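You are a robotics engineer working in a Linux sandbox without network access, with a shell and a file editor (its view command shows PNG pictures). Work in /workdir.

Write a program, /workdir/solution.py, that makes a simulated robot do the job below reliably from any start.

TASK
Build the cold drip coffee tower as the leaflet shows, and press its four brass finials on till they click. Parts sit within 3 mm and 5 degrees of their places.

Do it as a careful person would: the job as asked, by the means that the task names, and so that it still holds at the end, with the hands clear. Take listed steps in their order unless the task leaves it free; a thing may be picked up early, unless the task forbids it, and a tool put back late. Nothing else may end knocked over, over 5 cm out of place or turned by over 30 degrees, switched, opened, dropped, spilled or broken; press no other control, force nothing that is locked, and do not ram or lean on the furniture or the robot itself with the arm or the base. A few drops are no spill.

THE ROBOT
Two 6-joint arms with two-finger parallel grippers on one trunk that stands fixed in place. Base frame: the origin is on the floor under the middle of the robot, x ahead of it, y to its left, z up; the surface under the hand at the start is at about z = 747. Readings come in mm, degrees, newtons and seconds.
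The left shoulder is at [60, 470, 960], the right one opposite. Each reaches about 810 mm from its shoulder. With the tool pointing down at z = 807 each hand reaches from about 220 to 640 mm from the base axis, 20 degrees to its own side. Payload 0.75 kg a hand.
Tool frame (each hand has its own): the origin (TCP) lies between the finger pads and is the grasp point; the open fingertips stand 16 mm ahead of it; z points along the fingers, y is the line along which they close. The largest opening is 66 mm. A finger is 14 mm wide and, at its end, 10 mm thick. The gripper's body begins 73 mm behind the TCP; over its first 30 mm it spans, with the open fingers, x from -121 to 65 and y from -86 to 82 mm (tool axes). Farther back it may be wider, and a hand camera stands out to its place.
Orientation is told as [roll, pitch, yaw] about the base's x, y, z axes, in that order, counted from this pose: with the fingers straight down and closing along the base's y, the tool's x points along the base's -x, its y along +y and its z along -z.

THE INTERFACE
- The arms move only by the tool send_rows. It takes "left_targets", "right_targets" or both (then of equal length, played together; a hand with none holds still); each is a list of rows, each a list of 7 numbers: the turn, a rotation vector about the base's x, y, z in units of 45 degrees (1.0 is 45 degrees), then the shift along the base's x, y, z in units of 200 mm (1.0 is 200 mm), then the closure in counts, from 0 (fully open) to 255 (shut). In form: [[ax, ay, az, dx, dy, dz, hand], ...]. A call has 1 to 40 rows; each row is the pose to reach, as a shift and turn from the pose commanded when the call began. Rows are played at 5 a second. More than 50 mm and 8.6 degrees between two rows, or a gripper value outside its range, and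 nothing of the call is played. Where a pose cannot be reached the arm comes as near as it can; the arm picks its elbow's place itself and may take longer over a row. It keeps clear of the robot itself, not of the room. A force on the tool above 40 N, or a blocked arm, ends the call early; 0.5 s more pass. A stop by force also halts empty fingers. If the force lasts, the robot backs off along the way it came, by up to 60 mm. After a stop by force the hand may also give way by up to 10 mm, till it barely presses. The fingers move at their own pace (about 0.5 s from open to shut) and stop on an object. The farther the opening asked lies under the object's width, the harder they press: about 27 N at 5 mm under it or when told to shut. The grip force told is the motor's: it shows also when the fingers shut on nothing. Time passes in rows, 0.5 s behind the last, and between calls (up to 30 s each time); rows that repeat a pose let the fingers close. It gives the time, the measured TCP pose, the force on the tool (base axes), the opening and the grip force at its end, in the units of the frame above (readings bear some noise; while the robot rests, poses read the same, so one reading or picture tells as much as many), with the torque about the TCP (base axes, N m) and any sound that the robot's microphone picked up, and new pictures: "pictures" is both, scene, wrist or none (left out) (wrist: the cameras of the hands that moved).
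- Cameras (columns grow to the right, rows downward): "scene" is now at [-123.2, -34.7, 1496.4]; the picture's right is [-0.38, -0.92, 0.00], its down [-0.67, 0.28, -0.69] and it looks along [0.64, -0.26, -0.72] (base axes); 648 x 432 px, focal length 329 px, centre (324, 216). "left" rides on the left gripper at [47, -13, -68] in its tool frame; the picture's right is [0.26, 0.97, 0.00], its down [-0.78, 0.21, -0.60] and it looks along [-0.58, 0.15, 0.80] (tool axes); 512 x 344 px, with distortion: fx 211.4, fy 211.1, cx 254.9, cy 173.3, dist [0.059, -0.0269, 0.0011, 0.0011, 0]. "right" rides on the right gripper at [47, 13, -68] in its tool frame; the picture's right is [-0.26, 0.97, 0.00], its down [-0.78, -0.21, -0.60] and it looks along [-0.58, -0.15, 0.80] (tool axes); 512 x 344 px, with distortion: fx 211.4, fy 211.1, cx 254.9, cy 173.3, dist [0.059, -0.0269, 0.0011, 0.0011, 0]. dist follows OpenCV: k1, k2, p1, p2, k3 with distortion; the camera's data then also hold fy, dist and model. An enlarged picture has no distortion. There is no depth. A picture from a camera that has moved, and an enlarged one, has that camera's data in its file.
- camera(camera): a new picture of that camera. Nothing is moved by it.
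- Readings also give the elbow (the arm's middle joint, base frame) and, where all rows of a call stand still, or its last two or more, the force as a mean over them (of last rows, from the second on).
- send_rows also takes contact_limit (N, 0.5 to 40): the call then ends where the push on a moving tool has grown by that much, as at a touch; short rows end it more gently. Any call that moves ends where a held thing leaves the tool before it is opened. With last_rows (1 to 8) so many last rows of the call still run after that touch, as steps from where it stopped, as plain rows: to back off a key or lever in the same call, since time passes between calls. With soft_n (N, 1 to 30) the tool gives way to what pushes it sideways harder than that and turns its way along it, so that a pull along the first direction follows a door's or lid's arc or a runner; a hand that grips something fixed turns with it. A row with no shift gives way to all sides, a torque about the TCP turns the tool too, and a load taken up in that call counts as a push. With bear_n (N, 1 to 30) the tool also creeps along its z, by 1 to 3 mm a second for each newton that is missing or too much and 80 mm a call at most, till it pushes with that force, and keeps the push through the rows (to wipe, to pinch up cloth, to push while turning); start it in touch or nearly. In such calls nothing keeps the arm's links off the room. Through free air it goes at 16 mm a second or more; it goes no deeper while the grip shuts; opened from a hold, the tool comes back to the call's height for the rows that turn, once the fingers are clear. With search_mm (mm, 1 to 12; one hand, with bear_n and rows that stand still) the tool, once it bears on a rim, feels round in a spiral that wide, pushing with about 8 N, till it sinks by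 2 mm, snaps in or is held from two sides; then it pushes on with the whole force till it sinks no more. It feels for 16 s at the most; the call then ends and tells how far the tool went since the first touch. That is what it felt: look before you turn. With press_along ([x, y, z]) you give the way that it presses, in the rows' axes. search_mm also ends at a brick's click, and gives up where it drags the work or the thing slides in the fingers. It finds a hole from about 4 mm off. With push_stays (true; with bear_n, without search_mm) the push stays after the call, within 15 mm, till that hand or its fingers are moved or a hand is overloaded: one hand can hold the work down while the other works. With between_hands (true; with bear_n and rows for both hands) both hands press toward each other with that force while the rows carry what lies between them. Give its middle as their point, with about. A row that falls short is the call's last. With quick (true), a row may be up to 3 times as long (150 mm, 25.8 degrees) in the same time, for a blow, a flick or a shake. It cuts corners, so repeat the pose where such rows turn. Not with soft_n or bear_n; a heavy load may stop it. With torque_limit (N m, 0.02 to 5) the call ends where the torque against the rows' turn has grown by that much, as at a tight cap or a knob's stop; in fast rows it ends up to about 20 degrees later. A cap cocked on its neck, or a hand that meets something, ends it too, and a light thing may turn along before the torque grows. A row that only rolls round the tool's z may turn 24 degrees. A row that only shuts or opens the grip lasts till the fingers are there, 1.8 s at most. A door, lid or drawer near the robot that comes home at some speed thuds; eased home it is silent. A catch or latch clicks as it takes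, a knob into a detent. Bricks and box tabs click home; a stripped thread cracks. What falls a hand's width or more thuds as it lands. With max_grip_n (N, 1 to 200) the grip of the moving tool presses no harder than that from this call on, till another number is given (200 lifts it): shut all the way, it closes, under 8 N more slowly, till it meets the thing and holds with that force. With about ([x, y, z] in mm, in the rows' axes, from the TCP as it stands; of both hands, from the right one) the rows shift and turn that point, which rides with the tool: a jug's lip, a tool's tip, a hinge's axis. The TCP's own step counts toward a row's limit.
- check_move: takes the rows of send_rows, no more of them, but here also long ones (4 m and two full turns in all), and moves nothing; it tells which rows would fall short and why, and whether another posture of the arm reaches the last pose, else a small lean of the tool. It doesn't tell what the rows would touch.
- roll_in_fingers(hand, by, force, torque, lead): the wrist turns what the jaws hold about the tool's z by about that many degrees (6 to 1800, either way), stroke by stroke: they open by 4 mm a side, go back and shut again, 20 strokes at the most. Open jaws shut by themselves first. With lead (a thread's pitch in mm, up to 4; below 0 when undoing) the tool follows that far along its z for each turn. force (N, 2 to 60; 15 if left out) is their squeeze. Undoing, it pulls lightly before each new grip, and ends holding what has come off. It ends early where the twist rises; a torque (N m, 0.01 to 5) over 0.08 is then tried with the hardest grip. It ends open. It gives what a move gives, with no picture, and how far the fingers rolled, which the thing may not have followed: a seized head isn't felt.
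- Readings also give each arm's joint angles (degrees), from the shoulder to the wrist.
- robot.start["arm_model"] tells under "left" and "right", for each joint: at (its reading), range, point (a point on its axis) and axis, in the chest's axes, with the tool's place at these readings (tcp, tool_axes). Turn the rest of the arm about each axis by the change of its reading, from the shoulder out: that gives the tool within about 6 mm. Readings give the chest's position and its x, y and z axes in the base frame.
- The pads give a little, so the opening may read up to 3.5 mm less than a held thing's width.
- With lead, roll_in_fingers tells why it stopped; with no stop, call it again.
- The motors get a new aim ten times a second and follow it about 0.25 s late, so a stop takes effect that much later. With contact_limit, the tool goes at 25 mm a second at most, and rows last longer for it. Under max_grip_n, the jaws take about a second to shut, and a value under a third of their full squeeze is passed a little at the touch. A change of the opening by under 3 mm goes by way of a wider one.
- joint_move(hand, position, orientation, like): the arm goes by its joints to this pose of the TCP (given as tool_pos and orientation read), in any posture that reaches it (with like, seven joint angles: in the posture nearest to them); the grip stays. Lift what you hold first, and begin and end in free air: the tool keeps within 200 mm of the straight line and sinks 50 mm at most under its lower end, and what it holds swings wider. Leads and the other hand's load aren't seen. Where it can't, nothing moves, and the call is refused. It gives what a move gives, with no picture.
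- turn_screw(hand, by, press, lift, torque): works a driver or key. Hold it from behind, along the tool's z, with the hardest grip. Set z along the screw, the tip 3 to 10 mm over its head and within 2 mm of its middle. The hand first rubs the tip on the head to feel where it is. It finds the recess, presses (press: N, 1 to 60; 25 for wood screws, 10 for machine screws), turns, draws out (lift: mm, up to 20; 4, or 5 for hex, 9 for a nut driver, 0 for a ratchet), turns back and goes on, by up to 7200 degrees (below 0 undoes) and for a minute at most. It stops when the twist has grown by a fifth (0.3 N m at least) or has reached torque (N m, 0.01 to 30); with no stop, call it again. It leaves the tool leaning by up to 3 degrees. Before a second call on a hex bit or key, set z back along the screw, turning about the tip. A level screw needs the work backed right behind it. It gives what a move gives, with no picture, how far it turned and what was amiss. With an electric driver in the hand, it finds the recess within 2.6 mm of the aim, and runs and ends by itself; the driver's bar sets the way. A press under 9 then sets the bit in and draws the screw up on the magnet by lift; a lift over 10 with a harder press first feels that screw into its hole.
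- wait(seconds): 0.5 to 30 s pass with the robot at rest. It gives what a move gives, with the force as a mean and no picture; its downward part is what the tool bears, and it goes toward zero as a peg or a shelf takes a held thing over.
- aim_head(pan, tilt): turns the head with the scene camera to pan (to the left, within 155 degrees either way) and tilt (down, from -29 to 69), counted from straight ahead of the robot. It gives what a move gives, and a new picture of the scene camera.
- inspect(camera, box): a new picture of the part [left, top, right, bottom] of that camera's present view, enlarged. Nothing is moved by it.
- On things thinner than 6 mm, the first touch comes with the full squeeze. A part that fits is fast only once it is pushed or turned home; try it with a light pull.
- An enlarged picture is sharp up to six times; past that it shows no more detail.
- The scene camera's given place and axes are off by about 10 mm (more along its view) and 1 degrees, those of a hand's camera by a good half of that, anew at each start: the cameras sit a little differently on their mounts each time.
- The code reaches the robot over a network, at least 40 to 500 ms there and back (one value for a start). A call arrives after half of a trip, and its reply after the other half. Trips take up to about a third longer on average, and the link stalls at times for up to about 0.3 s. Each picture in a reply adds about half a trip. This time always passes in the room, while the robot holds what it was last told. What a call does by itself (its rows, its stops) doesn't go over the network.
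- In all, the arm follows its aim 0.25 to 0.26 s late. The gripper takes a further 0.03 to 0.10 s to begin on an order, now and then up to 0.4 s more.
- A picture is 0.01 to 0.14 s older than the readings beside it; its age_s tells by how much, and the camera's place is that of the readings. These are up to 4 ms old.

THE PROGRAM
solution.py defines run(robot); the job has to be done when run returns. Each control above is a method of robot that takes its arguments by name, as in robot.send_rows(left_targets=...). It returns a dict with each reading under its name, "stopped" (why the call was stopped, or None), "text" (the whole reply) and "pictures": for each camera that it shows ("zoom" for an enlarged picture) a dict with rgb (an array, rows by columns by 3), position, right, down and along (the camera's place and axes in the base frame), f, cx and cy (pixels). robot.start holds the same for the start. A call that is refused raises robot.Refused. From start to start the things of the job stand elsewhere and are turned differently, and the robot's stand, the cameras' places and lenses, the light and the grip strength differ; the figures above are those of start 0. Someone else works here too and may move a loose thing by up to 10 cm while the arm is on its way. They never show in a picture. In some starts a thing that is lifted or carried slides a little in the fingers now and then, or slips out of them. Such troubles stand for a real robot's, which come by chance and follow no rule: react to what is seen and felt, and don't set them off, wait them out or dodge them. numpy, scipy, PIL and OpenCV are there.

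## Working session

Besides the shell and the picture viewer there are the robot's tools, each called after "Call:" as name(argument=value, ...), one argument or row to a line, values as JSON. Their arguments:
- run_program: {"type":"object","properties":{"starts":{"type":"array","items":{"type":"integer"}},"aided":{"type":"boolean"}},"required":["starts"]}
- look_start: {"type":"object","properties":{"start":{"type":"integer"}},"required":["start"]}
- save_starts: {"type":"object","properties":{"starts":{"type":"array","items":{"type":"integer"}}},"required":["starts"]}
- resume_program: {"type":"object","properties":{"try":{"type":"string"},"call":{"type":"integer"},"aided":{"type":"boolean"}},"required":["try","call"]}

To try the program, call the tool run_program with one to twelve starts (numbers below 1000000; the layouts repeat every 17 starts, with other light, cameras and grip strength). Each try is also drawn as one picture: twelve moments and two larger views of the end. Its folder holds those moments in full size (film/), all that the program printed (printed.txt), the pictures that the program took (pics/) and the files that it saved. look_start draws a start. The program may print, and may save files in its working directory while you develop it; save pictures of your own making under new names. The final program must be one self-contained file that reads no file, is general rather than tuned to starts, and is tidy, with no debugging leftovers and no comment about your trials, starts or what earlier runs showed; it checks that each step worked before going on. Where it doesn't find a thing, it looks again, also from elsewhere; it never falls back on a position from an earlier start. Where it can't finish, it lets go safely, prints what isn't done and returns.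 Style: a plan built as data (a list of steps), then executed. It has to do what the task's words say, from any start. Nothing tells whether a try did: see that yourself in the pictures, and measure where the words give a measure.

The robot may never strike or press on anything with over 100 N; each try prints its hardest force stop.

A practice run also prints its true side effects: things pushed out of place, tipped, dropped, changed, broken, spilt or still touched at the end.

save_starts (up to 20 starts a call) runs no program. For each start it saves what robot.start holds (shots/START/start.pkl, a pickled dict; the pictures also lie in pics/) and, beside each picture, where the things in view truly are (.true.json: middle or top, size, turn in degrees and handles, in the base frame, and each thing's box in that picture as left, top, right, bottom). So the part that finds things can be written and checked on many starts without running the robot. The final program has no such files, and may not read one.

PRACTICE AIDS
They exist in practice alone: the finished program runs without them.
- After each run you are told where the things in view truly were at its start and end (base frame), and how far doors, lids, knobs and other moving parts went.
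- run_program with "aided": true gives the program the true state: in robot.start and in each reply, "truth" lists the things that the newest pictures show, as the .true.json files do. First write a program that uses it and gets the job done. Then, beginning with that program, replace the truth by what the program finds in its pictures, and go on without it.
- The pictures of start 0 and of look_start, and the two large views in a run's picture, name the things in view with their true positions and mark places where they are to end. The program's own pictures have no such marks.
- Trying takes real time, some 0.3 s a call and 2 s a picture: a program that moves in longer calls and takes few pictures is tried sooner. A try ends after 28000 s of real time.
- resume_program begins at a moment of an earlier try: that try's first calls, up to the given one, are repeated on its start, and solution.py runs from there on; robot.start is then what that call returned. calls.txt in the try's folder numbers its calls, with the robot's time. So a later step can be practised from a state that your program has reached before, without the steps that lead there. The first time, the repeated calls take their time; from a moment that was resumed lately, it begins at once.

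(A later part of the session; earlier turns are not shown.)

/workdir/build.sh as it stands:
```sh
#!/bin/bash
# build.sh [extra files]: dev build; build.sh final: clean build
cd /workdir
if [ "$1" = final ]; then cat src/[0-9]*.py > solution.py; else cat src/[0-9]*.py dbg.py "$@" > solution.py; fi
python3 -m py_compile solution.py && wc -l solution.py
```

```bash
cd /workdir; cat src/75_looking.py src/80_steps.py src/90_plan.py
```

```text
# ---------------------------------------------------------------- looking, and looking again

# How far from upright a part leans when it has fallen over.
FALLEN = {"carafe": [90], "long pillar": [89.5], "short pillar": [89], "chamber": [78, 90], "filter": [105.5],
          "finial": [90], "jar": [90], "needle": [86.5]}
STANDING, ASKEW = [5, 5, 0.3, 0.1, 0.1, 3], [4, 4, 4, 4, 4, 3]


def parking(hand):
    return pose((230, 1.06 * SHOULDERS[hand.name][1], 1030), TOOL_DOWN)


def watching(world, hand, height):
    """A pose of an idle hand in which its camera has a side view of the tower at a height."""
    tower = world.all_of("base")[0].pose()[:3, 3]
    outward = unit((SHOULDERS[hand.name] - tower) * (1, 1, 0))
    return pose([*(tower + 300 * outward)[:2], max(height + 110, 950)], attitude(bearing(-outward), 42))


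def stand_by(world, hand, height, work=None):
    """Has an idle hand watch the tower, or parks it if the other is there or is to work there, at a pose."""
    def body(of, joints):
        return arm_points(of, joints, *gripper_skin(of.name, FULL_OPENING))

    busy, tool = world.other(hand), watching(world, hand, height)
    postures = [busy.joints]
    if work is not None:
        postures += [busy.reach(work), raised_to(busy, busy.reach(work), work[2, 3] + 100)]
    mine, needs = body(hand, joints_for(hand.name, tool))
    for theirs, their_needs in (body(busy, joints) for joints in postures):
        if (cdist(mine, theirs) - needs[:, None] - their_needs).min() < 45:
            tool = parking(hand)
    if length(tool[:3, 3] - hand.pose()[:3, 3]) > 40:
        hand.follow(route(world, hand, joints_for(hand.name, tool)), 45)
    if hand.closure:
        hand.open_to(FULL_OPENING)


def look_round(world, hand, point, radius=200):
    """A wide look from a hand, which teaches both where its arm is and where the things are."""
    return world.look(hand.name, [hand, *world.near(point, radius)])


def look_closely(world, hand, part, point):
    """Looks at a part and what is round a point through all cameras; the clearest view of the part counts first."""
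    centre = (middle(part) + point) / 2
    radius = 35 + length(corners_of([Placed(part.solids, part.pose())]) - centre).max()
    views = [world.picture(camera, centre, radius) for camera in (world.other(hand).name, "scene")]
    views, qualities = list(filter(None, views + [world.picture(hand.name)])), {}
    for view, thing in itertools.product(views, world.near(point, 130)):
        if thing is not part and (quality := world.fit(view, thing)) is not None:
            qualities[thing] = max(quality, qualities.get(thing, -1))
    merits = {view: world.fit(view, part, np.inf) or 0 for view in views}
    qualities[part] = max(merits.values())
    for view in sorted(views, key=merits.get, reverse=True):
        world.fit(view, part, max(SEEN, qualities[part] / 2))
    return qualities


def learn_arms(world):
    """Looks at the kit from a few postures of each arm, since the joints' readings are off by degrees."""
    base = world.all_of("base")[0]
    for hand in world.hands.values():
        stand_by(world, hand, TABLE)
        world.calibrate(hand)
        world.look(hand.name, [base])
        for swing, tilt in ((0, 28), (25, 8), (-25, 40)):
            tool = hand.pose()
            heading = bearing(base.pose()[:3, 3] - SHOULDERS[hand.name])
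            travel(world, hand, pose(tool[:3, 3], attitude(heading + swing, tilt)))
            look_round(world, hand, base.pose()[:3, 3], 330)
    world.belief.freeze(world.hands["right"].own[[0, 6, 7]])


def outlooks(world, point):
    """Views of the table from one place after another, each with the area in it that is worth searching."""
    def around(reach):
        return np.clip(np.repeat(point[:2], 2) + reach * np.array([-1, 1, -1, 1]), (220, 260, -800, -760), (780, 820, 760, 800))

    hands = sorted(world.hands.values(), key=lambda hand: length(hand.pose()[:3, 3] - point))
    yield world.picture(hands[0].name), around(125)
    for hand in hands:
        travel(world, hand, parking(hand))
    yield world.picture("scene", point, 150), around(150)
    yield panorama(world, *HEAD_AIM), around(350)
    for hand in hands:
        outward = unit((point - SHOULDERS[hand.name]) * (1, 1, 0))
        tools = [pose(point - back * outward + 290 * Z, attitude(bearing(outward), 10)) for back in range(40, 300, 40)]
        for tool in [tool for tool in tools if strain(hand, hand.joints_at(tool)) < 2][:1]:
            travel(world, hand, tool)
            yield world.picture(hand.name), around(220)
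            travel(world, hand, parking(hand))


def rests(thing):
    """The poses in which a thing may stand or lie, with its middle over the origin of the table."""
    levels = {0} | {at[2] for parts in LAID_OUT.values() for kind, at in parts if kind == thing.kind}
    poses = [pose(level * Z) for level in levels]
    for lean in FALLEN.get(thing.kind, []):
        points = carry(pose(turn=lean * Y), skin(thing.solids, 3))
        poses.append(pose((-(points[:, 0].min() + points[:, 0].max()) / 2, 0, -points[:, 2].min()), lean * Y))
    return poses


def borne(world, family, place, eye):
    """Where a thing that seems to be at a place truly rests, as it may lie on a board; None if there is no room."""
    points = skin(family[0].solids, 8)
    core, scene = (points + points.mean(0)) / 2, world.scene(family)
    if room(carry(place, core), [placed for placed in scene if isinstance(placed.solids[0], Turned)]).min() < 0:
        return None
    ray = eye - carry(place, points.mean(0))
    places = (shifted(place, ray / ray[2] * lift) for lift in range(0, 27, 2))
    return next((place for place in places if room(carry(place, points), scene).min() > -3), None)


def find_again(world, thing):
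    """Searches the table for a thing that was moved or has fallen, and for what stands on it."""
    family = [thing] + [other for other in world.things if other.parent is thing]
    last_seen = thing.pose()
    for view, area in outlooks(world, np.r_[middle(thing)[:2], TABLE]):
        scene, finds = world.scene(family), []
        for rest in rests(thing) if view else ():
            group = [Placed(member.solids, rest @ inverse(thing.pose()) @ member.pose()) for member in family]
            yaws = ROUND if isinstance(thing.solids[0], Turned) and lean_of(rest) < 1 else range(0, 360, 12)
            finds += [Find(merit, place @ rest) for merit, place in
                      search(view, world.cameras[view.camera].pose(), scene, group, area, yaws, world.random)]
        for find in sorted(finds, key=lambda find: -find.merit):
            place = borne(world, family, find.pose, world.cameras[view.camera].pose()[:3, 3])
            if find.merit > merit_needed(thing.kind) and place is not None:
                thing.put(place, STANDING if lean_of(place) + place[2, 3] - TABLE < 1 else ASKEW)
                if (world.fit(view, thing) or 0) > SEEN:
                    return
    thing.put(last_seen, ON_TABLE)
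    raise Setback(f"the {thing.kind} can't be found")


def find_missing(world):
    while world.missing:
        world.failures.clear()
        find_again(world, world.missing[0])
        world.missing.pop(0)


# ---------------------------------------------------------------- picking and placing

# A place for a part: what it then rides with, a function that tells its pose, how far the part slides in, how far
# above its rest it is let go because the fingers can't follow, and whether it must click.
Seat = namedtuple("Seat", "carrier pose entry fall clicks", defaults=[0, False])
NUDGED = np.array([1.0, 1.0, 0, 0, 0, 0.5])
SHAKEN = [0.3, 0.3, 0.05, 0.12, 0.12, 0.2]
RELEASED = np.array([2.0, 2.0, 2.0, 2.0, 2.0, 1.5])
SEATED = [0.8, 0.8, 0.3, 0.5, 0.5, 0.8]
SECOND_GUESSES = [(0, 0, 0), (0, 0, 0), (1.5, 0, 0), (-1.5, 0, 0), (0, 1.5, 0), (0, -1.5, 0)]
HOME = 2.5


def seat_at(frame, entry=0, carrier=None):
    local = inverse(carrier.pose()) @ frame if carrier else frame
    return Seat(carrier, lambda: carrier.pose() @ local if carrier else local, entry)


def misplacement(part, seat):
    """How far a part is from its seat: aside, above, and by how many degrees."""
    gap = inverse(seat.pose()) @ part.pose()
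    yaw = abs((bearing(gap[:, 0]) + 45) % 90 - 45) if part.kind == "plate" else 0
    return length((part.pose() - seat.pose())[:2, 3]), (part.pose() - seat.pose())[2, 3], max(lean_of(gap), yaw)


def centring(seat):
    """A shift within a seat's play that leads toward the place which the base sets, lest small offsets add up."""
    if seat.carrier is None or seat.carrier.kind != "base":
        return np.zeros(3)
    base = seat.carrier.pose()
    offsets = np.array([(0, 0), *PINS]) - carry(inverse(base), seat.pose()[:3, 3])[:2]
    offset = base[:3, :2] @ min(offsets, key=length) * (1, 1, 0)
    return unit(offset) * min(1.3 * length(offset), 2.0)


def miss(world, thing):
    world.missing.append(thing)
    raise Setback(f"the {thing.kind} is not where it was")


def unsettle(world, holder):
    """A holder and what stands on it may have shifted within their play."""
    if holder:
        holder.loosen(holder.pose(), NUDGED * (0.3 if holder.kind == "base" else 1))
        for thing in world.things:
            if thing.parent is holder:
                thing.loosen(thing.pose(), SHAKEN)


def pick(world, move):
    """Comes down over a part under the eye of the hand's camera, grips it and lifts it."""
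    hand, part, holder = move.hand, move.part, move.part.parent

    def goal(above=0.0):
        return shifted(part.pose() @ move.grasp, above * Z)

    def confirm(qualities):
        if qualities.get(part, 0) < SEEN:
            part.loosen(part.pose(), [3, 3, 0.3, 1, 1, 1])
            if world.look(hand.name, [part]).get(part, 0) < SEEN:
                miss(world, holder if qualities.get(holder, 1) < SEEN / 2 else part)

    hand.open_to(move.jaw)
    clear = top_of(part) - goal()[2, 3] + 20
    travel(world, hand, hand.pose(joints=raised_to(hand, hand.reach(goal(clear)), goal(clear + 25)[2, 3])))
    confirm(look_round(world, hand, middle(part)))
    hand.settle(goal(clear), across=1.0, upward=4)
    confirm(world.look(hand.name, [hand, part]))
    hand.settle(goal(clear), across=1.0, upward=4)
    hand.glide(goal(4))
    world.look(hand.name, [hand, part])
    hand.settle(goal(), across=0.8, upward=0.8, tries=4)
    hand.relax()
    if length(difference(goal(), hand.pose())[:3]) > 8:
        raise Setback(f"the fingers can't get at the {part.kind}")
    hand.close_on(move.grip.width)
    if abs(hand.opening - move.grip.width + 1.5) > 5:
        hand.open_to(move.jaw)
        part.loosen(part.pose(), 2 * NUDGED)
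        raise Setback(f"the fingers missed the right place on the {part.kind}")
    hand.take(part, move.grip)
    rise(hand, 60, False)
    unsettle(world, holder)
    hand.doubt_hold(0.5)
    world.look(hand.name, [part])


def press_home(world, hand, clicks):
    """Presses a held part down ever harder, till there is a click."""
    for force in (1, 3, 5, 7, 9, 11):
        if world.clicks == clicks and hand.force[2] < 30:
            hand.press(force, hand.held.pose()[:3, 3])


def insert(world, hand, seat, spin):
    """Lines a held part up over its seat and lowers it; where it lands on a rim, it is lifted and tried again."""
    part, clicks, hover = hand.held, world.clicks, seat.fall or 3

    def goal(above, aside=(0, 0, 0)):
        return shifted(seat.pose() @ spin, above * Z + aside) @ inverse(part.pose()) @ hand.pose()

    def foot():
        return carry(inverse(hand.pose()), part.pose()[:3, 3])

    def height():
        return misplacement(part, seat)[1]

    def look(doubt):
        hand.doubt_hold(doubt)
        return look_closely(world, hand, part, seat.pose()[:3, 3])

    watched = seat.pose()[2, 3] + seat.entry
    stand_by(world, world.other(hand), watched, goal(seat.fall))
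    travel(world, hand, goal(seat.entry + 20))
    stand_by(world, world.other(hand), watched, goal(seat.fall))
    qualities = look(1.5)
    if qualities[part] < SEEN and look(4)[part] < SEEN:
        raise Setback(f"the {part.kind} can't be seen in the fingers")
    landmarks = [quality for thing, quality in qualities.items() if seat.carrier in (thing, thing.parent)]
    if seat.carrier and max(landmarks, default=1) < SEEN:
        miss(world, seat.carrier)
    for aside in SECOND_GUESSES:
        hand.settle(goal(seat.entry + 8), foot(), 1.0, 3.0)
        look(0.2)
        hand.settle(goal(seat.entry + 3.5, aside), foot(), 0.5, 2.0)
        if not seat.clicks:
            hand.glide(goal(hover, aside), 15 + seat.entry / 4, False)
            if height() < (hover + seat.entry) / 2 + 1:
                aside = centring(seat)
                hand.settle(goal(hover, aside), foot(), 0.6, 1.5, 3, False)
        for depth in () if seat.fall else (2, 6, 8):
            if height() > 1 and world.clicks == clicks:
                hand.glide(goal(-depth, aside), 20, False)
        if seat.clicks and height() < seat.entry - 3:
            press_home(world, hand, clicks)
        if seat.clicks and world.clicks > clicks:
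            if height() > 4:
                hand.glide(goal(0), 20, False)
            return
        unsettle(world, seat.carrier)
        look(0.7)
        if height() < HOME + 1.3 * seat.fall and not seat.clicks:
            return
        hand.relax()
        rise(hand, seat.entry + 12 - height(), False)
    raise Setback(f"the {part.kind} won't go in")


def sits_right(world, hand, part, seat):
    """Looks at a part that was let go: None if it is not seen in its seat, else whether it is home and level."""
    if look_closely(world, hand, part, middle(part))[part] < SEEN:
        return None
    aside, above, lean = misplacement(part, seat)
    return not seat.carrier or (aside < 4 and above < HOME and (lean < 5 or seat.clicks))


def place(world, hand, seat):
    """Sets a held part into a seat, lets go, and checks how it sits."""
    part, release = hand.held, shifted(seat.pose(), seat.fall * Z)
    options = stances(hand, part.kind, release, inverse(part.pose()) @ hand.pose(), seat.entry - seat.fall + 20)
    if not options:
        raise Setback(f"the {part.kind} lies badly in the fingers")
    scene = world.scene([*world.hands.values(), part]) + [Placed(part.solids, seat.pose())]
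    stance = roomiest(hand, options, hand.grip, scene)
    spin = inverse(release) @ (options[0] if stance.frame is None else stance).frame
    insert(world, hand, seat, spin)
    if not seat.fall:
        hand.relax()
    hand.open_to(hand.grip.width + 5 if seat.fall or stance.frame is None else stance.jaw)
    hand.held = None
    part.put(seat.pose() @ spin, RELEASED, seat.carrier)
    rise(hand, top_of(part) - hand.pose()[2, 3] + 40 + seat.fall)
    unsettle(world, seat.carrier)
    if not sits_right(world, hand, part, seat):
        stand_by(world, hand, top_of(part))
        part.put(seat.pose() @ spin, 2 * RELEASED, seat.carrier)
        verdict = sits_right(world, hand, part, seat)
        if verdict is None:
            miss(world, part)
        if not verdict:
            raise Setback(f"the {part.kind} does not sit right")
    if seat.carrier:
        part.assume(seat.pose() @ spin, SEATED)


def recover(world):
    """After a setback: lets things come to rest, notes what has slipped out, and gives the hands room."""
    world.call("wait", seconds=2)
    for hand in world.hands.values():
        if hand.held and hand.opening < 3:
            print(f"The {hand.held.kind} has slipped out.")
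            hand.held.put(hand.held.pose(), ON_TABLE)
            world.missing.append(hand.held)
            hand.held = None
        points = carry(hand.pose(), gripper_skin(hand.name, round(hand.opening))[0])
        if room(points, world.scene([*world.hands.values(), hand.held, *world.missing])).min() < 20:
            rise(hand, 45, False)
        if hand.flipped():
            rise(hand, 100, False)
            hand.jump(hand.reach(hand.pose()))


def transfer(world, move):
    """Picks a part up and sets it into its seat; if that fails twice, it goes back where it was."""
    hand, part = move.hand, move.part
    home = seat_at(part.pose(), move.seat.entry if part.parent else 0, part.parent)
    stand_by(world, world.other(hand), move.seat.pose()[2, 3] + move.seat.entry, part.pose() @ move.grasp)
    world.failures.append(move)
    pick(world, move)
    for seat in (move.seat, move.seat, home):
        try:
            find_missing(world)
            place(world, hand, seat)
            if seat is move.seat:
                world.failures.clear()
            return seat is move.seat
        except Setback as setback:
            if not hand.held or hand.opening < 3 or seat is home:
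                raise
            print(f"Setback: {setback}.")
            recover(world)


def free_spots(world, part):
    """Handy spots of the table for a part, best first: with room round them, and neither at it nor at the tower."""
    tower = world.all_of("base")[0].pose()[:3, 3]
    spots = grid(range(300, 480, 20), tower[1] + np.arange(-320, 321, 20), [TABLE])
    radius = length(part.solids[0].corners[0, :2]) / 2
    free = room(spots + 8 * Z, world.scene([*world.hands.values(), part]), 0) - radius
    way = length(spots - part.pose()[:3, 3])
    costs = way / 10 - free + 100 * (length(spots - tower) < 170) + 100 * (way < 60)
    return [spots[spot] for spot in np.argsort(costs) if free[spot] > 25]


def move_closer(world, part):
    """Stands a part on a free spot, for a better grasp from there."""
    moves = (plan_move(world, [part], [seat_at(pose(spot))]) for spot in free_spots(world, part)[:24:3])
    move = next(filter(None, moves), None)
    if move is None:
        raise Setback(f"no way was found to grasp the {part.kind}")
    return transfer(world, move)


def put_down(world, hand):
    """Lowers what a hand can't get rid of otherwise onto a free spot, and lets go there."""
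    part = hand.held
    if part is None:
        return
    hand.doubt_hold(4)
    world.look(hand.name, [part])
    options = (stances(hand, part.kind, pose(spot), inverse(part.pose()) @ hand.pose(), 50) for spot in free_spots(world, part))
    for stance, *_ in itertools.islice(filter(None, options), 1):
        tool = hand.pose(joints=stance.joints)
        travel(world, hand, shifted(tool, 40 * Z))
        hand.glide(shifted(tool, -2 * Z), 20, False)
        hand.relax()
        hand.open_to(FULL_OPENING)
        hand.held = None
        part.put(stance.frame, STANDING)
        rise(hand, top_of(part) - tool[2, 3] + 40)


# ---------------------------------------------------------------- the plan

# A step of the leaflet: its part, the earlier step whose parts carry it, the points on each of those where it rests,
# and how far below such a point the part's own foot lies; the rest is as for a seat. A plate lies across all supports.
Step = namedtuple("Step", "name part on points sink entry fall clicks", defaults=[0, False])
PLAN = [
    Step("carafe", "carafe", "base", [(0, 0, BASE_TOP)], sink=0, entry=4),
    Step("long pillars", "long pillar", "base", [(*at, BASE_TOP) for at in PINS], sink=0, entry=15.2),
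    Step("lower plate", "plate", "long pillars", [(0, 0, LONG)], sink=0, entry=25.5),
    Step("coffee chamber", "chamber", "lower plate", [(0, 0, PLATE)], sink=44.5, entry=44.5),
    Step("filter", "filter", "coffee chamber", [(0, 0, 21.6)], sink=0, entry=52.4, fall=18),
    Step("short pillars", "short pillar", "long pillars", [(0, 0, LONG + PLATE)], sink=0, entry=15.5),
    Step("upper plate", "plate", "short pillars", [(0, 0, SHORT)], sink=0, entry=18.5),
    Step("finials", "finial", "short pillars", [(0, 0, SHORT + PLATE)], sink=0, entry=8.5, clicks=True),
    Step("water jar", "jar", "upper plate", [(0, 0, PLATE)], sink=32, entry=32),
    Step("lid", "lid", "water jar", [(0, 0, 92)], sink=7, entry=7),
    Step("needle", "needle", "lid", [(0, 0, 26)], sink=91.4, entry=91.4),
]
SPARE_TRIES = 9


def seat_across(base, supports, point, step):
    def locate():
        points = np.array([carry(support.pose(), point) for support in supports])
        spokes = (points - points.mean(0)) @ base.pose()[:3, :3] @ (1, 1j, 0)
        yaw = np.angle(-(spokes ** 4).sum(), deg=True) / 4 if len(points) > 1 else 0
        return pose(points.mean(0) - step.sink * Z, base.pose()[:3, :3] @ rotation(yaw * Z))

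    return Seat(base, locate, step.entry, step.fall, step.clicks)


def free_seats(world, step):
    supports, done = world.built[step.on], world.built.setdefault(step.name, [])
    groups = [supports] if step.part == "plate" else [[support] for support in supports]
    seats = [seat_across(world.built["base"][0], group, point, step) for group in groups for point in step.points]
    return [seat for seat in seats if all(misplacement(part, seat)[0] > 20 for part in done)]


def loose_parts(world, step):
    return [part for part in world.all_of(step.part) if not any(part in done for done in world.built.values())]


def shut_in(world):
    """Rehearses the plan in thought, and tells which small parts it would find no good grasp for when they are due."""
    trial, blocked = copy.deepcopy(world, {id(world.robot): None}), []
    for step in PLAN:
        while (parts := loose_parts(trial, step)) and (seats := free_seats(trial, step)):
            part, seat = parts[0], seats[0]
            if step.part in ("chamber", "filter", "finial", "lid"):
                move = plan_move(trial, parts, seats)
                part, seat = (move.part, move.seat) if move else (part, seat)
                if not move or move.cost > 10:
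                    blocked.append(world.things[trial.things.index(part)])
            part.put(seat.pose(), SEATED, seat.carrier)
            trial.built[step.name].append(part)
    return blocked


def bring(world, step):
    """Takes one more part of a step toward its seat. Tells whether that completes the step."""
    parts, seats = loose_parts(world, step), free_seats(world, step)
    if not seats:
        return True
    if not parts:
        survey(world)
        raise Setback(f"a {step.part} was not found")
    for part, seat in itertools.product(parts, seats):
        if length(part.pose()[:3, 3] - seat.pose()[:3, 3]) < 30:
            parts, seats = [part], [seat]
    moves = (plan_move(world, parts, choice) for choice in [seats] + [[seat] for seat in seats[:-1]])
    move = next(filter(None, moves), None)
    if move is None:
        move_closer(world, parts[0])
    elif transfer(world, move):
        world.built[step.name].append(move.part)
    return not free_seats(world, step)


def persist(world, tries, action, *arguments):
    """Repeats an action till it tells that it is done, recovering from setbacks."""
    upset = False
    for _ in range(tries):
        try:
            if upset:
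                recover(world)
            for hand in world.hands.values():
                put_down(world, hand)
            find_missing(world)
            upset = False
            if action(world, *arguments):
                return
        except Setback as setback:
            print(f"Setback: {setback}.")
            upset = True
    raise Setback("there were too many setbacks")


def prepare(world):
    """Gets the arms out of the picture, finds the kit, and moves parts away that the tower would shut in."""
    for hand in world.hands.values():
        hand.glide(shifted(hand.pose(), Z * max(10, 1010 - hand.pose()[2, 3])), 150, False)
        hand.jump(joints_for(hand.name, parking(hand)))
    survey(world)
    world.built["base"] = world.all_of("base")
    if not world.built["base"]:
        raise Setback("the tower's base was not found")
    learn_arms(world)
    for part in shut_in(world):
        with contextlib.suppress(Setback):
            persist(world, 3, move_closer, part)


def run(robot):
    cv2.setNumThreads(1)
    world, to_do = World(robot), list(PLAN)
    try:
        prepare(world)
        while to_do:
            persist(world, len(free_seats(world, to_do[0])) + SPARE_TRIES, bring, to_do[0])
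            to_do.pop(0)
        print("The tower is built.")
    except Setback as setback:
        print(f"Giving up, as {setback}. Not done: {', '.join(step.name for step in to_do)}.")
    for hand in world.hands.values():
        with contextlib.suppress(Setback):
            put_down(world, hand)
            travel(world, hand, parking(hand))
```

```bash
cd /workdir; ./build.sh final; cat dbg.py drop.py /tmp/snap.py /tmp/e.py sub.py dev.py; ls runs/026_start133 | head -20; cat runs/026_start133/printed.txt
```

```text
1796 solution.py

# ================= development logging =================
import os, time, pickle, traceback
np.set_printoptions(precision=1, suppress=True, linewidth=200)
os.makedirs('ov', exist_ok=True)
_LOG = open('log.txt', 'w'); _S = dict(n=0, k=0, t=0, w=None, fits=[])
def L(*a): print(*a, file=_LOG, flush=True)
_call = World.call
def call(self, control, **k):
    _S['w'] = self
    try: r = _call(self, control, **k)
    except Setback as e: L('REFUSED', e); raise
    _S['n'] += 1; _S['t'] = r.get('t', _S['t'])
    if 'left_tool_pos' in r:
        hs = [h for h in HANDS if h + '_targets' in k or k.get('hand') == h]
        extra = [l for l in r['text'].split('\n') if not l.startswith(('t:', 'left', 'right', 'chest', 'head', 'truth'))]
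        L(f"#{_S['n']} t{_S['t']:.0f} {control[:4]}", *[f"{h[0]} x{len(k.get(h + '_targets', []))} p{self.hands[h].pose()[:3, 3]} F{self.hands[h].force} g{self.hands[h].opening} {r[h + '_grasp_force']}" for h in hs], r['stopped'] or '', str(extra)[:200] if extra else '')
    if r.get('truth'): _S['truth'] = r['truth']
    return r
World.call = call
_D = []
_send = Hand.send
def send(self, commands, *a, **o):
    q0 = self.joints.copy(); t0 = _S['t']; c0 = self.command.copy()
    r = _send(self, commands, *a, **o)
    _D.append(dict(n=_S['n'], hand=self.name, q0=q0, q=self.joints.copy(), c0=c0, cs=np.array(commands), t=_S['t'], F=self.force, T=r[self.name + '_ft_torque'], held=self.held and self.held.kind, path=_S.pop('path', None), free=_S.pop('free', None), ways=self.ways.copy(), sag=self.sag.copy()))
    return r
Hand.send = send
_follow = Hand.follow
def follow(self, path, stride=FINE_STRIDE, free=True):
    _S['path'], _S['free'] = np.array(path), free
    return _follow(self, path, stride, free)
Hand.follow = follow
_fit = World.fit
def fit(self, view, body, needed=SEEN):
    before = inverse(self.cameras[view.camera].pose()) @ body.pose()
    q = _fit(self, view, body, needed)
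    if q is not None and needed < 9:
        d = inverse(before) @ inverse(self.cameras[view.camera].pose()) @ body.pose()
        view.__dict__.setdefault('fits', []).append((body, q, length(d[:3, 3]), length(turn_of(d))))
    return q
World.fit = fit
_picture = World.picture
def _flush(self):
    for v in _S.pop('views', []):
        fits = getattr(v, 'fits', [])
        if not fits: continue
        k = 2 if v.size[0] < 700 else 1
        im = cv2.resize(v.rgb[:, :, ::-1].clip(0, 255).astype(np.uint8), None, fx=k, fy=k, interpolation=cv2.INTER_CUBIC)
        B = self.bodies(); fr = self.cameras[v.camera].pose()
        for o in v.outlines(fr, self.scene(), [B.index(f[0]) for f in fits if f[0] in B], 8).values():
            off, wt = v.edge_offsets(o, 2)
            for p, a, b in zip(o.pixels, off, wt): cv2.circle(im, tuple(int(x) for x in ((p + .5) * k - .5) * 16), 22, (0, 255, 0) if b > .3 and abs(a) < 1 else (0, 0, 255), -1, cv2.LINE_AA, 4)
        cv2.imwrite(f"ov/{v.n:04d}_{v.camera}.jpg", im, [1, 88])
        L(f"  [{v.n}] {v.camera} f{v.focal[0]:.0f}:", ' '.join(f"{getattr(b, 'kind', 'hand')[:5].strip()} {q:.2f}/{d:.1f}/{a:.1f}" for b, q, d, a in fits))
def picture(self, *a):
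    v = _picture(self, *a)
    if v is not None: v.n = _S['n']; _S.setdefault('views', []).append(v)
    return v
World.picture = picture
_look = World.look
def look(self, *a):
    r = _look(self, *a); _flush(self); return r
World.look = look
def _wrap(name, info=lambda *a: ''):
    f = globals()[name]
    def g(*a, **k):
        L(f">> {name} {info(*a)} (cpu {time.process_time():.0f})")
        try: return f(*a, **k)
        except Setback as e: L('!! Setback in', name, e); raise
        finally: _flush(_S['w'])
    globals()[name] = g
import sys, types, io, resource
class _P(pickle.Pickler):
    def persistent_id(self, o):
        if o is _S['w'].robot: return 'robot'
        if isinstance(o, type) and globals().get(o.__name__) is o and o.__module__ == __name__: return 'class ' + o.__name__
    def reducer_override(self, o):
        if isinstance(o, World): o = copy.copy(o); o.failures = []
        if type(o).__module__ == __name__ and not isinstance(o, (type, tuple)):
            d = dict(o.__dict__)
            if isinstance(o, View): d['rgb'] = None; d['blurred'] = {}
            return (object.__new__, (type(o),), d)
        return NotImplemented
def _snap(w):
    _P(open(f"state_{_S['n']:04d}.pkl", 'wb')).dump(w); return ''
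def _load(path, robot):
    class U(pickle.Unpickler):
        def persistent_load(self, p): return robot if p == 'robot' else globals()[p[6:]]
    w = U(open(path, 'rb')).load()
    for t in w.things: t.solids = SHAPES[t.kind]
    w.failures = []
    return w
def RESUME(path):
    global prepare
    def prepare(world):
        w = _load('/workdir/runs/' + path, world.robot); world.__dict__ = w.__dict__; _S['w'] = world; _S['n'] = int(path[-8:-4])
        for h in world.hands.values(): h.world = world
_wrap('bring', lambda w, s: s.name + _snap(w))
_wrap('find_again', lambda w, t: t.kind + _snap(w))
_wrap('move_closer', lambda w, t: t.kind + _snap(w))
_wrap('pick', lambda w, m: f"{m.part.kind} {m.hand.name} tilt {180 - lean_of(m.grasp):.0f} h {m.grip.floor} jaw {m.jaw} cost {m.cost:.1f} at {m.part.pose()[:3, 3]}")
_wrap('place', lambda w, h, s: _S.update(seat=s) or f"{h.held.kind} seat {s.pose()[:3, 3]}")
_las = look_closely
def look_closely(world, hand, part, point):
    r = _las(world, hand, part, point); p = part.pose(); _flush(world)
    L(f"  == {'held' if hand.held else 'FREE'} {part.kind} q{r.get(part, -1):.2f} part-seat {(p - _S['seat'].pose())[:3, 3]} lean {lean_of(p):.1f} corr {world.belief.mean[part.own]}"); return r
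_search = search
def search(*a):
    r = _search(*a); L('  search', a[0].camera, ' '.join(f'{f.merit:.2f}{f.pose[:2, 3].round()}' for f in r[:5])); return r
_run = run
def run(robot):
    try: _run(robot)
    except Exception as e: print(traceback.format_exc()[-400:] if not isinstance(e, Setback) else f'END {e}'); L(traceback.format_exc())
    w = _S['w']; _snap(w); pickle.dump(_D, open('moves.pkl', 'wb')); print('calls', _S['n'], 't', _S['t'], 'cpu', round(time.process_time()), 'MB', resource.getrusage(0).ru_maxrss // 1024)
    for h in w.hands.values(): L(h.name, 'offsets', w.belief.mean[h.own[:9]], 'sag', h.sag.round(2).tolist(), h.friction.round(2).tolist())

# ---- practice only: lets go of some parts on purpose, to exercise the recovery
_START = int(os.getcwd().split('start')[-1].split('_')[0]) if 'start' in os.getcwd() else 0
_rng = np.random.default_rng(_START); _armed = {}; _dropped = set()
DROP = globals().get('DROP', lambda kind: {"long pillar": 0.12, "short pillar": 0.12, "finial": 0.12}.get(kind, 0.3) if _START % 2 else 0)
_take = Hand.take
def take(self, part, grip):
    _take(self, part, grip)
    if id(part) not in _dropped and _rng.random() < DROP(part.kind): _dropped.add(id(part)); _armed[self.name] = 1 + (_rng.random() < 0.35)
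Hand.take = take
_play = Hand.play
def play(self, steps, **o):
    if self.held and _armed.get(self.name, 0) > 0 and len(steps) > 6:
        _armed[self.name] -= 1
        if _armed[self.name] == 0:
            k = int(_rng.integers(min(7, len(steps) - 3), min(len(steps) - 2, 11))); steps = steps[:k + 2]
            c = int(max(0, 255 * (1 - (self.opening + 10) / 66)))
            rows = [[*(s[3:] / 45).tolist(), *(s[:3] / 200).tolist(), 255 if i < k - 1 else c] for i, s in enumerate(steps)]
            self.world.call('send_rows', **{self.name + '_targets': rows}); self.command = moved(self.command, steps[-1])
            _play(self, [np.zeros(6)] * 5); print('TEST DROP', self.held.kind, self.held.pose()[:3, 3].round())
            raise Setback('test drop')
    return _play(self, steps, **o)
Hand.play = play
import sys; _argv=sys.argv[:]; sys.argv=sys.argv[:1]
exec(open('/workdir/dev.py').read())
def load(path):
    class U(pickle.Unpickler):
        def persistent_load(self, p): return None if p == 'robot' else globals()[p[6:]]
    w = U(open(path, 'rb')).load()
    for t in w.things: t.solids = SHAPES[t.kind]
    return w
def last(run): return load(sorted(glob.glob(f'/workdir/runs/{run}/state_*.pkl'))[-1])
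exec(open('/tmp/snap.py').read())
def wl(n):
    r=glob.glob(f'/workdir/runs/02[23]_start{n}')[0]; w=load(sorted(glob.glob(r+'/state_*.pkl'))[0]); w.failures=[]; w.built={'base':w.all_of('base')}
    return w
def why(w,parts,seats):
    sc=w.scene(w.hands.values())
    for hand in w.hands.values():
      seat=max(seats,key=lambda seat: length(seat.pose()[:3,3]-SHOULDERS[hand.name]))
      for part in parts:
        for grip in GRIPS[part.kind]:
            o=[]
            for tilt in range(0,80,7):
                g=grasp_of(grip,tilt); pk=stances(hand,part.kind,part.pose(),g,60); pt=stances(hand,part.kind,shifted(seat.pose(),seat.fall*Z),g,seat.entry+20-seat.fall)
                af=w.scene([*w.hands.values(),part])+[Placed(part.solids,seat.pose())]
                o.append(('-' if not pk else 'x' if roomiest(hand,pk,grip,sc).frame is None else 'P')+('-' if not pt else 'x' if roomiest(hand,pt,grip,af).frame is None else 'S'))
            if any(x[0]!='-' for x in o): print('    ',hand.name,part.pose()[:2,3].round(),seat.pose()[:2,3].round(),grip.floor,' '.join(o))
if __name__=='__main__':
  for n in map(int,_argv[1:]):
    w=wl(n); o=[]; t0=time.time()
    for step in PLAN:
        while seats:=free_seats(w,step):
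            parts=loose_parts(w,step)
            m=next(filter(None,(plan_move(w,parts,c) for c in [seats]+[[s] for s in seats[:-1]])),None)
            if m is None: o.append(step.part[:3]+':NONE'+str(parts[0].pose()[:2,3].round())); part,seat=parts[0],seats[0]
            else: part,seat=m.part,m.seat; o.append(f"{step.part[:2]}{m.hand.name[0].upper()}{m.tilt}/{m.cost:.0f}")
            part.put(seat.pose(),SEATED,seat.carrier); w.built[step.name].append(part)
    print(n,round(time.time()-t0),w.built['base'][0].pose()[:2,3].round(),' '.join(o),flush=True)
def sub(p,*pairs):
    p='/workdir/'+p; s=open(p).read()
    for a,b in zip(pairs[::2],pairs[1::2]):
        assert a in s,(p,a); s=s.replace(a,b)
    open(p,'w').write(s)
import os; os.environ['OMP_NUM_THREADS']='1'; os.environ['OPENBLAS_NUM_THREADS']='1'
import glob,pickle,time,json,sys
for _f in sorted(glob.glob('/workdir/src/[0-9]*.py')): exec(compile(open(_f).read(),_f,'exec'))
np.set_printoptions(precision=2,suppress=True,linewidth=170); cv2.setNumThreads(1); A=np.array
def overlay(v,frame,scene,k=1,gamma=1,outl=None):
    im=cv2.resize((255*(v.rgb[:,:,::-1]/255.)**gamma).astype(np.uint8),None,fx=k,fy=k,interpolation=cv2.INTER_CUBIC)
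    for o in (outl or v.outlines(frame,scene,range(len(scene)))).values():
        off,w=v.edge_offsets(o,2)
        for p,a,b in zip(o.pixels,off,w): cv2.circle(im,tuple(int(x) for x in ((p+.5)*k-.5)*16),12,(0,255,0) if b>.3 and abs(a)<1 else (0,0,255),-1,cv2.LINE_AA,4)
    return im
def truth(s): return json.load(open(f'/workdir/shots/{s}/pics/000_scene.true.json'))['things']
calls.txt
film
film.png
log.txt
moves.pkl
ov
pics
printed.txt
solution.py
state_0037.pkl
state_0053.pkl
state_0054.pkl
state_0055.pkl
state_0056.pkl
state_0057.pkl
state_0058.pkl
state_0059.pkl
state_0060.pkl
state_0061.pkl
state_0063.pkl
Setback: the fingers can't get at the carafe.
Setback: no way was found to grasp the carafe.
Setback: no way was found to grasp the carafe.
Setback: no way was found to grasp the carafe.
Setback: no way was found to grasp the carafe.
Setback: no way was found to grasp the carafe.
Setback: no way was found to grasp the carafe.
Setback: no way was found to grasp the carafe.
Setback: no way was found to grasp the carafe.
Setback: no way was found to grasp the carafe.
Giving up, as there were too many setbacks. Not done: carafe, long pillars, lower plate, coffee chamber, filter, short pillars, upper plate, finials, water jar, lid, needle.
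calls 63 t 440.2 cpu 797 MB 197
```

```bash
cd /workdir; grep -E "^>> p|==|!!|heard|search" runs/026_start133/log.txt | head -40; echo; cat runs/026_start135/printed.txt; grep -E "^>> p|==|!!|heard|search" runs/026_start135/log.txt | head -80
```

```text
  search scene 0.78[426. -20.] 0.07[881. 631.] 0.06[ 674. -287.] 0.05[840.  86.] 0.05[749.  39.]
  search scene 0.74[ 459. -279.] 0.08[369.  95.] 0.08[ 617. -318.] 0.07[ 444. -186.] 0.06[ 424. -122.]
  search scene 0.65[453. 198.] 0.27[614. 202.] 0.15[292. 181.] 0.07[376. 185.] 0.03[450. 570.]
  search scene 0.85[ 581. -275.] 0.52[ 581. -225.] 0.51[ 582. -326.] 0.13[ 683. -295.] 0.10[ 512. -259.]
  search scene 0.70[ 719. -270.] 0.25[590. -35.] 0.12[883. 279.] 0.11[819.  82.] 0.11[805.  13.]
  search scene 0.49[578. -34.] 0.12[ 706. -254.] 0.07[415. -23.] 0.07[802.  82.] 0.05[ 663. -241.]
  search scene 0.78[ 341. -242.] 0.23[ 560. -371.] 0.22[579. 247.] 0.16[581. 151.] 0.14[418. 241.]
  search scene 0.91[ 575. -434.] 0.37[811.  54.] 0.16[462. 173.] 0.15[436. 156.] 0.08[ 521. -174.]
  search scene 0.79[537. 361.] 0.79[482. 316.] 0.76[357. 102.] 0.74[593. 372.] 0.22[ 757. -242.]
  search scene 0.58[686. 209.] 0.33[700. 305.] 0.29[705. 428.] 0.24[706. 351.] 0.22[676.  74.]
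>> pick carafe right tilt 35 h 56 jaw 60 cost 13.2 at [ 718.7 -275.3  747. ] (cpu 104)
!! Setback in pick the fingers can't get at the carafe
!! Setback in bring the fingers can't get at the carafe
!! Setback in move_closer no way was found to grasp the carafe
!! Setback in bring no way was found to grasp the carafe
!! Setback in move_closer no way was found to grasp the carafe
!! Setback in bring no way was found to grasp the carafe
!! Setback in move_closer no way was found to grasp the carafe
!! Setback in bring no way was found to grasp the carafe
!! Setback in move_closer no way was found to grasp the carafe
!! Setback in bring no way was found to grasp the carafe
!! Setback in move_closer no way was found to grasp the carafe
!! Setback in bring no way was found to grasp the carafe
!! Setback in move_closer no way was found to grasp the carafe
!! Setback in bring no way was found to grasp the carafe
!! Setback in move_closer no way was found to grasp the carafe
!! Setback in bring no way was found to grasp the carafe
!! Setback in move_closer no way was found to grasp the carafe
!! Setback in bring no way was found to grasp the carafe
!! Setback in move_closer no way was found to grasp the carafe
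!! Setback in bring no way was found to grasp the carafe

TEST DROP plate [548. 206. 821.]
Setback: test drop.
The plate has slipped out.
TEST DROP short pillar [ 615. -189.  819.]
Setback: test drop.
The short pillar has slipped out.
Setback: the left arm was stopped: stopped in row 11 (left hand): the held thing left the tool; the commanded pose is now the measured one.
The plate has slipped out.
Setback: something is in the way of the left arm.
Setback: something is in the way of the left arm.
Setback: something is in the way of the left arm.
Setback: something is in the way of the left arm.
Setback: something is in the way of the left arm.
Setback: something is in the way of the left arm.
Setback: something is in the way of the left arm.
Setback: something is in the way of the left arm.
Setback: something is in the way of the left arm.
Setback: something is in the way of the left arm.
Setback: the fingers can't get at the finial.
Setback: the fingers can't get at the finial.
Giving up, as there were too many setbacks. Not done: finials, water jar, lid, needle.
calls 734 t 1595.3 cpu 538 MB 196
  search scene 0.77[562.  -7.] 0.11[918. 540.] 0.07[922. 656.] 0.05[ 421. -253.] 0.04[851.  -9.]
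  search scene 0.78[ 386. -260.] 0.09[ 659. -110.] 0.09[ 658. -235.] 0.06[317. 518.] 0.05[ 757. -112.]
  search scene 0.61[476. 216.] 0.13[394. 229.] 0.09[319. 206.] 0.07[587. -54.] 0.06[319. 266.]
  search scene 0.88[ 649. -222.] 0.55[ 646. -272.] 0.43[ 657. -174.] 0.14[ 757. -247.] 0.07[ 752. -195.]
  search scene 0.83[ 300. -381.] 0.23[ 581. -386.] 0.19[876. 188.] 0.19[919. -46.] 0.17[855.  -8.]
  search scene 0.53[ 569. -380.] 0.10[903. 123.] 0.09[795.  -6.] 0.08[530. -12.] 0.07[860. 272.]
  search scene 0.73[349. -73.] 0.31[607. 240.] 0.26[447. 264.] 0.15[769. 116.] 0.14[591. 146.]
  search scene 0.87[ 470. -396.] 0.37[831. 357.] 0.17[479. 190.] 0.12[450. 172.] 0.05[ 615. -303.]
  search scene 0.78[461. 396.] 0.78[440. 342.] 0.77[368.  50.] 0.75[594. 348.] 0.58[ 622. -519.]
  search scene 0.77[681. 128.] 0.45[687. 183.] 0.35[677.  65.] 0.25[ 662. -100.] 0.25[668. -14.]
>> pick carafe right tilt 28 h 30 jaw 66.0 cost 7.4 at [ 298.6 -377.3  747. ] (cpu 100)
>> place carafe seat [539.3  -4.5 767.3] (cpu 101)
  == held carafe q0.89 part-seat [-1.8 -3.  16.7] lean 1.0 corr [-0.2  0.3  1.2 -0.7 -0.2 -0. ]
  == held carafe q0.86 part-seat [ 0.1  0.2 10.6] lean 0.1 corr [-0.2  0.2  1.1 -0.7 -0.2 -0.1]
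  == held carafe q0.84 part-seat [1.3 1.1 1.8] lean 0.1 corr [-0.6  0.6  1.5 -0.5  0.2 -0.1]
  == FREE carafe q0.79 part-seat [0.6 1.3 1.2] lean 0.8 corr [ 1.4 -0.3  1.2  0.6 -0.4  0.1]
>> pick long pillar right tilt 46 h 81 jaw 33 cost 3.7 at [ 670.3 -193.7  756.8] (cpu 111)
>> place long pillar seat [594.4  33.6 767.4] (cpu 113)
  == held long pillar q0.65 part-seat [ 0.3 -1.3 35.9] lean 0.4 corr [ 0.2 -1.2  0.  -0.9 -0.2  0. ]
  == held long pillar q0.67 part-seat [ 0.6  1.4 26.7] lean 0.7 corr [ 0.3 -0.7  0.2 -0.4 -0.2  0. ]
  == held long pillar q0.63 part-seat [ 0.3 -0.8 -1. ] lean 0.1 corr [ 0.4 -1.4 -0.  -0.5 -0.3 -0. ]
  == FREE long pillar q0.72 part-seat [ 0.5 -0.2 -0.6] lean 0.7 corr [ 0.5  0.2 -0.6 -0.4  0.4 -0. ]
>> pick long pillar right tilt 35 h 81 jaw 33 cost 2.3 at [ 663.7 -293.6  756.7] (cpu 123)
>> place long pillar seat [499.4  50.  767.6] (cpu 125)
  == held long pillar q0.64 part-seat [ 1.   2.9 34.7] lean 3.2 corr [0.1 0.2 0.  0.3 0.1 0.1]
  == held long pillar q0.61 part-seat [ 1.  -0.3 26.5] lean 0.3 corr [ 0.4  0.3  0.2  0.2 -0.2  0.1]
  == held long pillar q0.61 part-seat [ 0.4  0.9 -0.1] lean 0.7 corr [ 0.5 -1.4  0.1 -0.9 -0.3  0.2]
  == FREE long pillar q0.68 part-seat [-0.6  1.  -0.2] lean 1.1 corr [-1.1  0.  -0.2 -0.3  0.8 -0. ]
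>> pick long pillar right tilt 35 h 81 jaw 33 cost 2.2 at [ 665.8 -243.6  756.5] (cpu 136)
>> place long pillar seat [578.  -60.2 767.2] (cpu 137)
  == held long pillar q0.81 part-seat [ 0.4  2.1 33.9] lean 1.8 corr [ 0.3  0.8 -0.2  0.6  0.  -0.1]
  == held long pillar q0.68 part-seat [-0.9 -1.  22.4] lean 0.9 corr [ 0.5  0.  -0.   0.1 -0.2 -0.1]
  == held long pillar q0.68 part-seat [0.2 0.8 0.1] lean 0.6 corr [-0.2 -0.1  0.1  0.1  0.2 -0.1]
  == FREE long pillar q0.67 part-seat [0.2 0.5 0.3] lean 0.4 corr [-0.4  0.3  0.3  0.1  0.2  0. ]
>> pick long pillar right tilt 35 h 81 jaw 33 cost 2.5 at [ 670.8 -144.2  756.8] (cpu 147)
>> place long pillar seat [483.  -44.5 767.4] (cpu 148)
  == held long pillar q0.66 part-seat [-0.9  2.4 36.2] lean 1.7 corr [ 0.1  0.9 -0.6 -0.5 -0.3  0.4]
  == held long pillar q0.68 part-seat [ 0.3  0.3 22.9] lean 0.5 corr [-0.2  1.  -0.3 -0.3 -0.   0.5]
  == held long pillar q0.74 part-seat [-0.3  1.  -0.1] lean 0.7 corr [ 0.2 -0.5 -0.  -1.  -0.1  0.5]
  == FREE long pillar q0.75 part-seat [-0.4  1.2 -0.2] lean 0.7 corr [-1.2 -0.3 -0.2 -0.1  0.5 -0. ]
>> pick plate left tilt 28 h -3 jaw 58 cost 2.6 at [547.  206.7 761.4] (cpu 156)
!! Setback in pick test drop
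!! Setback in bring test drop
  search left 0.29[567. 207.] 0.22[564. 207.] 0.11[651. 185.] 0.09[647. 203.] 0.05[480. 216.]
  search left 0.70[550. 205.] 0.68[550. 205.] 0.13[630. 176.] 0.09[567. 118.] 0.09[566. 119.]
>> pick plate left tilt 28 h -3 jaw 58 cost 2.6 at [550.4 205.5 761.4] (cpu 211)
>> place plate seat [539.   -5.5 873.1] (cpu 212)
  == held plate q0.57 part-seat [ 0.8 -0.4 40.7] lean 2.0 corr [ 0.4  4.3 -0.3  0.4  0.2  2.8]
  == held plate q0.57 part-seat [-0.1  0.  31.1] lean 0.4 corr [ 0.5  4.1 -0.4  0.5  0.3  2.9]
  == held plate q0.51 part-seat [-0.7  0.4  1.1] lean 0.6 corr [ 0.4  3.9 -0.4  0.6  0.4  3. ]
  == FREE plate q0.52 part-seat [-0.3  0.6  0.2] lean 0.2 corr [-0.6 -0.5  0.1  0.1  0.   0.1]
>> pick chamber right tilt 35 h 60 jaw 60 cost 3.1 at [ 562.1 -373.8  747. ] (cpu 221)
>> place chamber seat [538.6  -4.8 838.7] (cpu 222)
  == held chamber q0.84 part-seat [-1.4 -1.1 61.7] lean 0.8 corr [-0.4  0.2 -0.4 -0.2  0.3  0. ]
  == held chamber q0.80 part-seat [ 0.9  0.3 53.1] lean 0.2 corr [-0.4  0.1 -0.5 -0.2  0.3  0. ]
  == held chamber q0.82 part-seat [ 1.  -0.4  0.8] lean 0.4 corr [-0.4 -0.4 -0.3 -0.6  0.5 -0.1]
  == FREE chamber q0.61 part-seat [1.3 0.2 0.9] lean 0.2 corr [-0.2 -1.2  0.9 -0.5  0.1  0. ]
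>> pick filter right tilt 35 h 39.5 jaw 28.6 cost 2.8 at [ 462.9 -390.5  747.1] (cpu 234)
>> place filter seat [540.4  -4.6 860.9] (cpu 235)
  == held filter q0.63 part-seat [-1.6  0.6 72.3] lean 0.7 corr [ 0.3  0.4 -0.6  0.5 -0.5 -0. ]
  == held filter q0.65 part-seat [-0.9 -0.3 60.7] lean 0.4 corr [ 0.3  0.4 -0.6  0.5 -0.5 -0. ]
  == held filter q0.19 part-seat [-1.3 -0.  20.1] lean 0.4 corr [ 0.3  0.4 -0.6  0.5 -0.5 -0. ]
  == FREE filter q0.40 part-seat [-1.5  0.8 -0.5] lean 1.3 corr [-1.6 -0.4 -0.5 -0.1  0.9  0. ]
>> pick short pillar right tilt 58 h 44 jaw 33 cost 4.2 at [ 609.2 -289.9  756.5] (cpu 249)
>> place short pillar seat [594.9  34.  882.7] (cpu 250)
  == held short pillar q0.67 part-seat [ 1.9 -0.3 31.8] lean 1.5 corr [ 0.6  0.1  0.3 -0.5 -0.5  0. ]
  == held short pillar q0.68 part-seat [-0.4 -0.2 21.4] lean 0.5 corr [ 0.5  0.1  0.3 -0.3 -0.3  0.1]
  == held short pillar q0.66 part-seat [0.5 0.9 0.3] lean 0.8 corr [ 0.9 -1.1  0.5 -1.6 -0.7 -0.1]
  == FREE short pillar q0.66 part-seat [0.4 0.9 0.4] lean 0.4 corr [-0.4  0.5  0.4 -0.  -0.   0. ]
>> pick short pillar right tilt 35 h 36 jaw 33 cost 2.7 at [ 611.6 -239.3  756.3] (cpu 263)
>> place short pillar seat [499.9  50.4 883.2] (cpu 265)
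  == held short pillar q0.69 part-seat [-1.1  1.5 39.2] lean 1.4 corr [-0.2  1.7  0.2 -1.3  0.7 -0.1]
  == held short pillar q0.64 part-seat [-0.   0.1 22.4] lean 0.6 corr [-0.2  1.6  0.5 -0.6  0.8 -0.2]
  == held short pillar q0.58 part-seat [-1.2 -1.5  0.5] lean 0.7 corr [ 0.3 -0.3  0.8 -1.4  0.4 -0.2]
  == FREE short pillar q0.65 part-seat [-0.7  0.5  0.1] lean 1.3 corr [-0.7 -0.3  0.1 -0.3  0.8 -0. ]
>> pick short pillar right tilt 35 h 36 jaw 33 cost 2.2 at [ 615.3 -190.2  756.5] (cpu 280)
!! Setback in pick test drop
!! Setback in bring test drop
  search right 0.77[ 623. -191.] 0.31[ 615. -144.] 0.09[ 689. -186.] 0.01[ 637. -128.] 0.01[ 594. -132.]
  search right 0.78[ 613. -192.] 0.75[ 617. -142.] 0.12[ 678. -187.] 0.05[ 593. -222.] 0.02[ 657. -111.]
```

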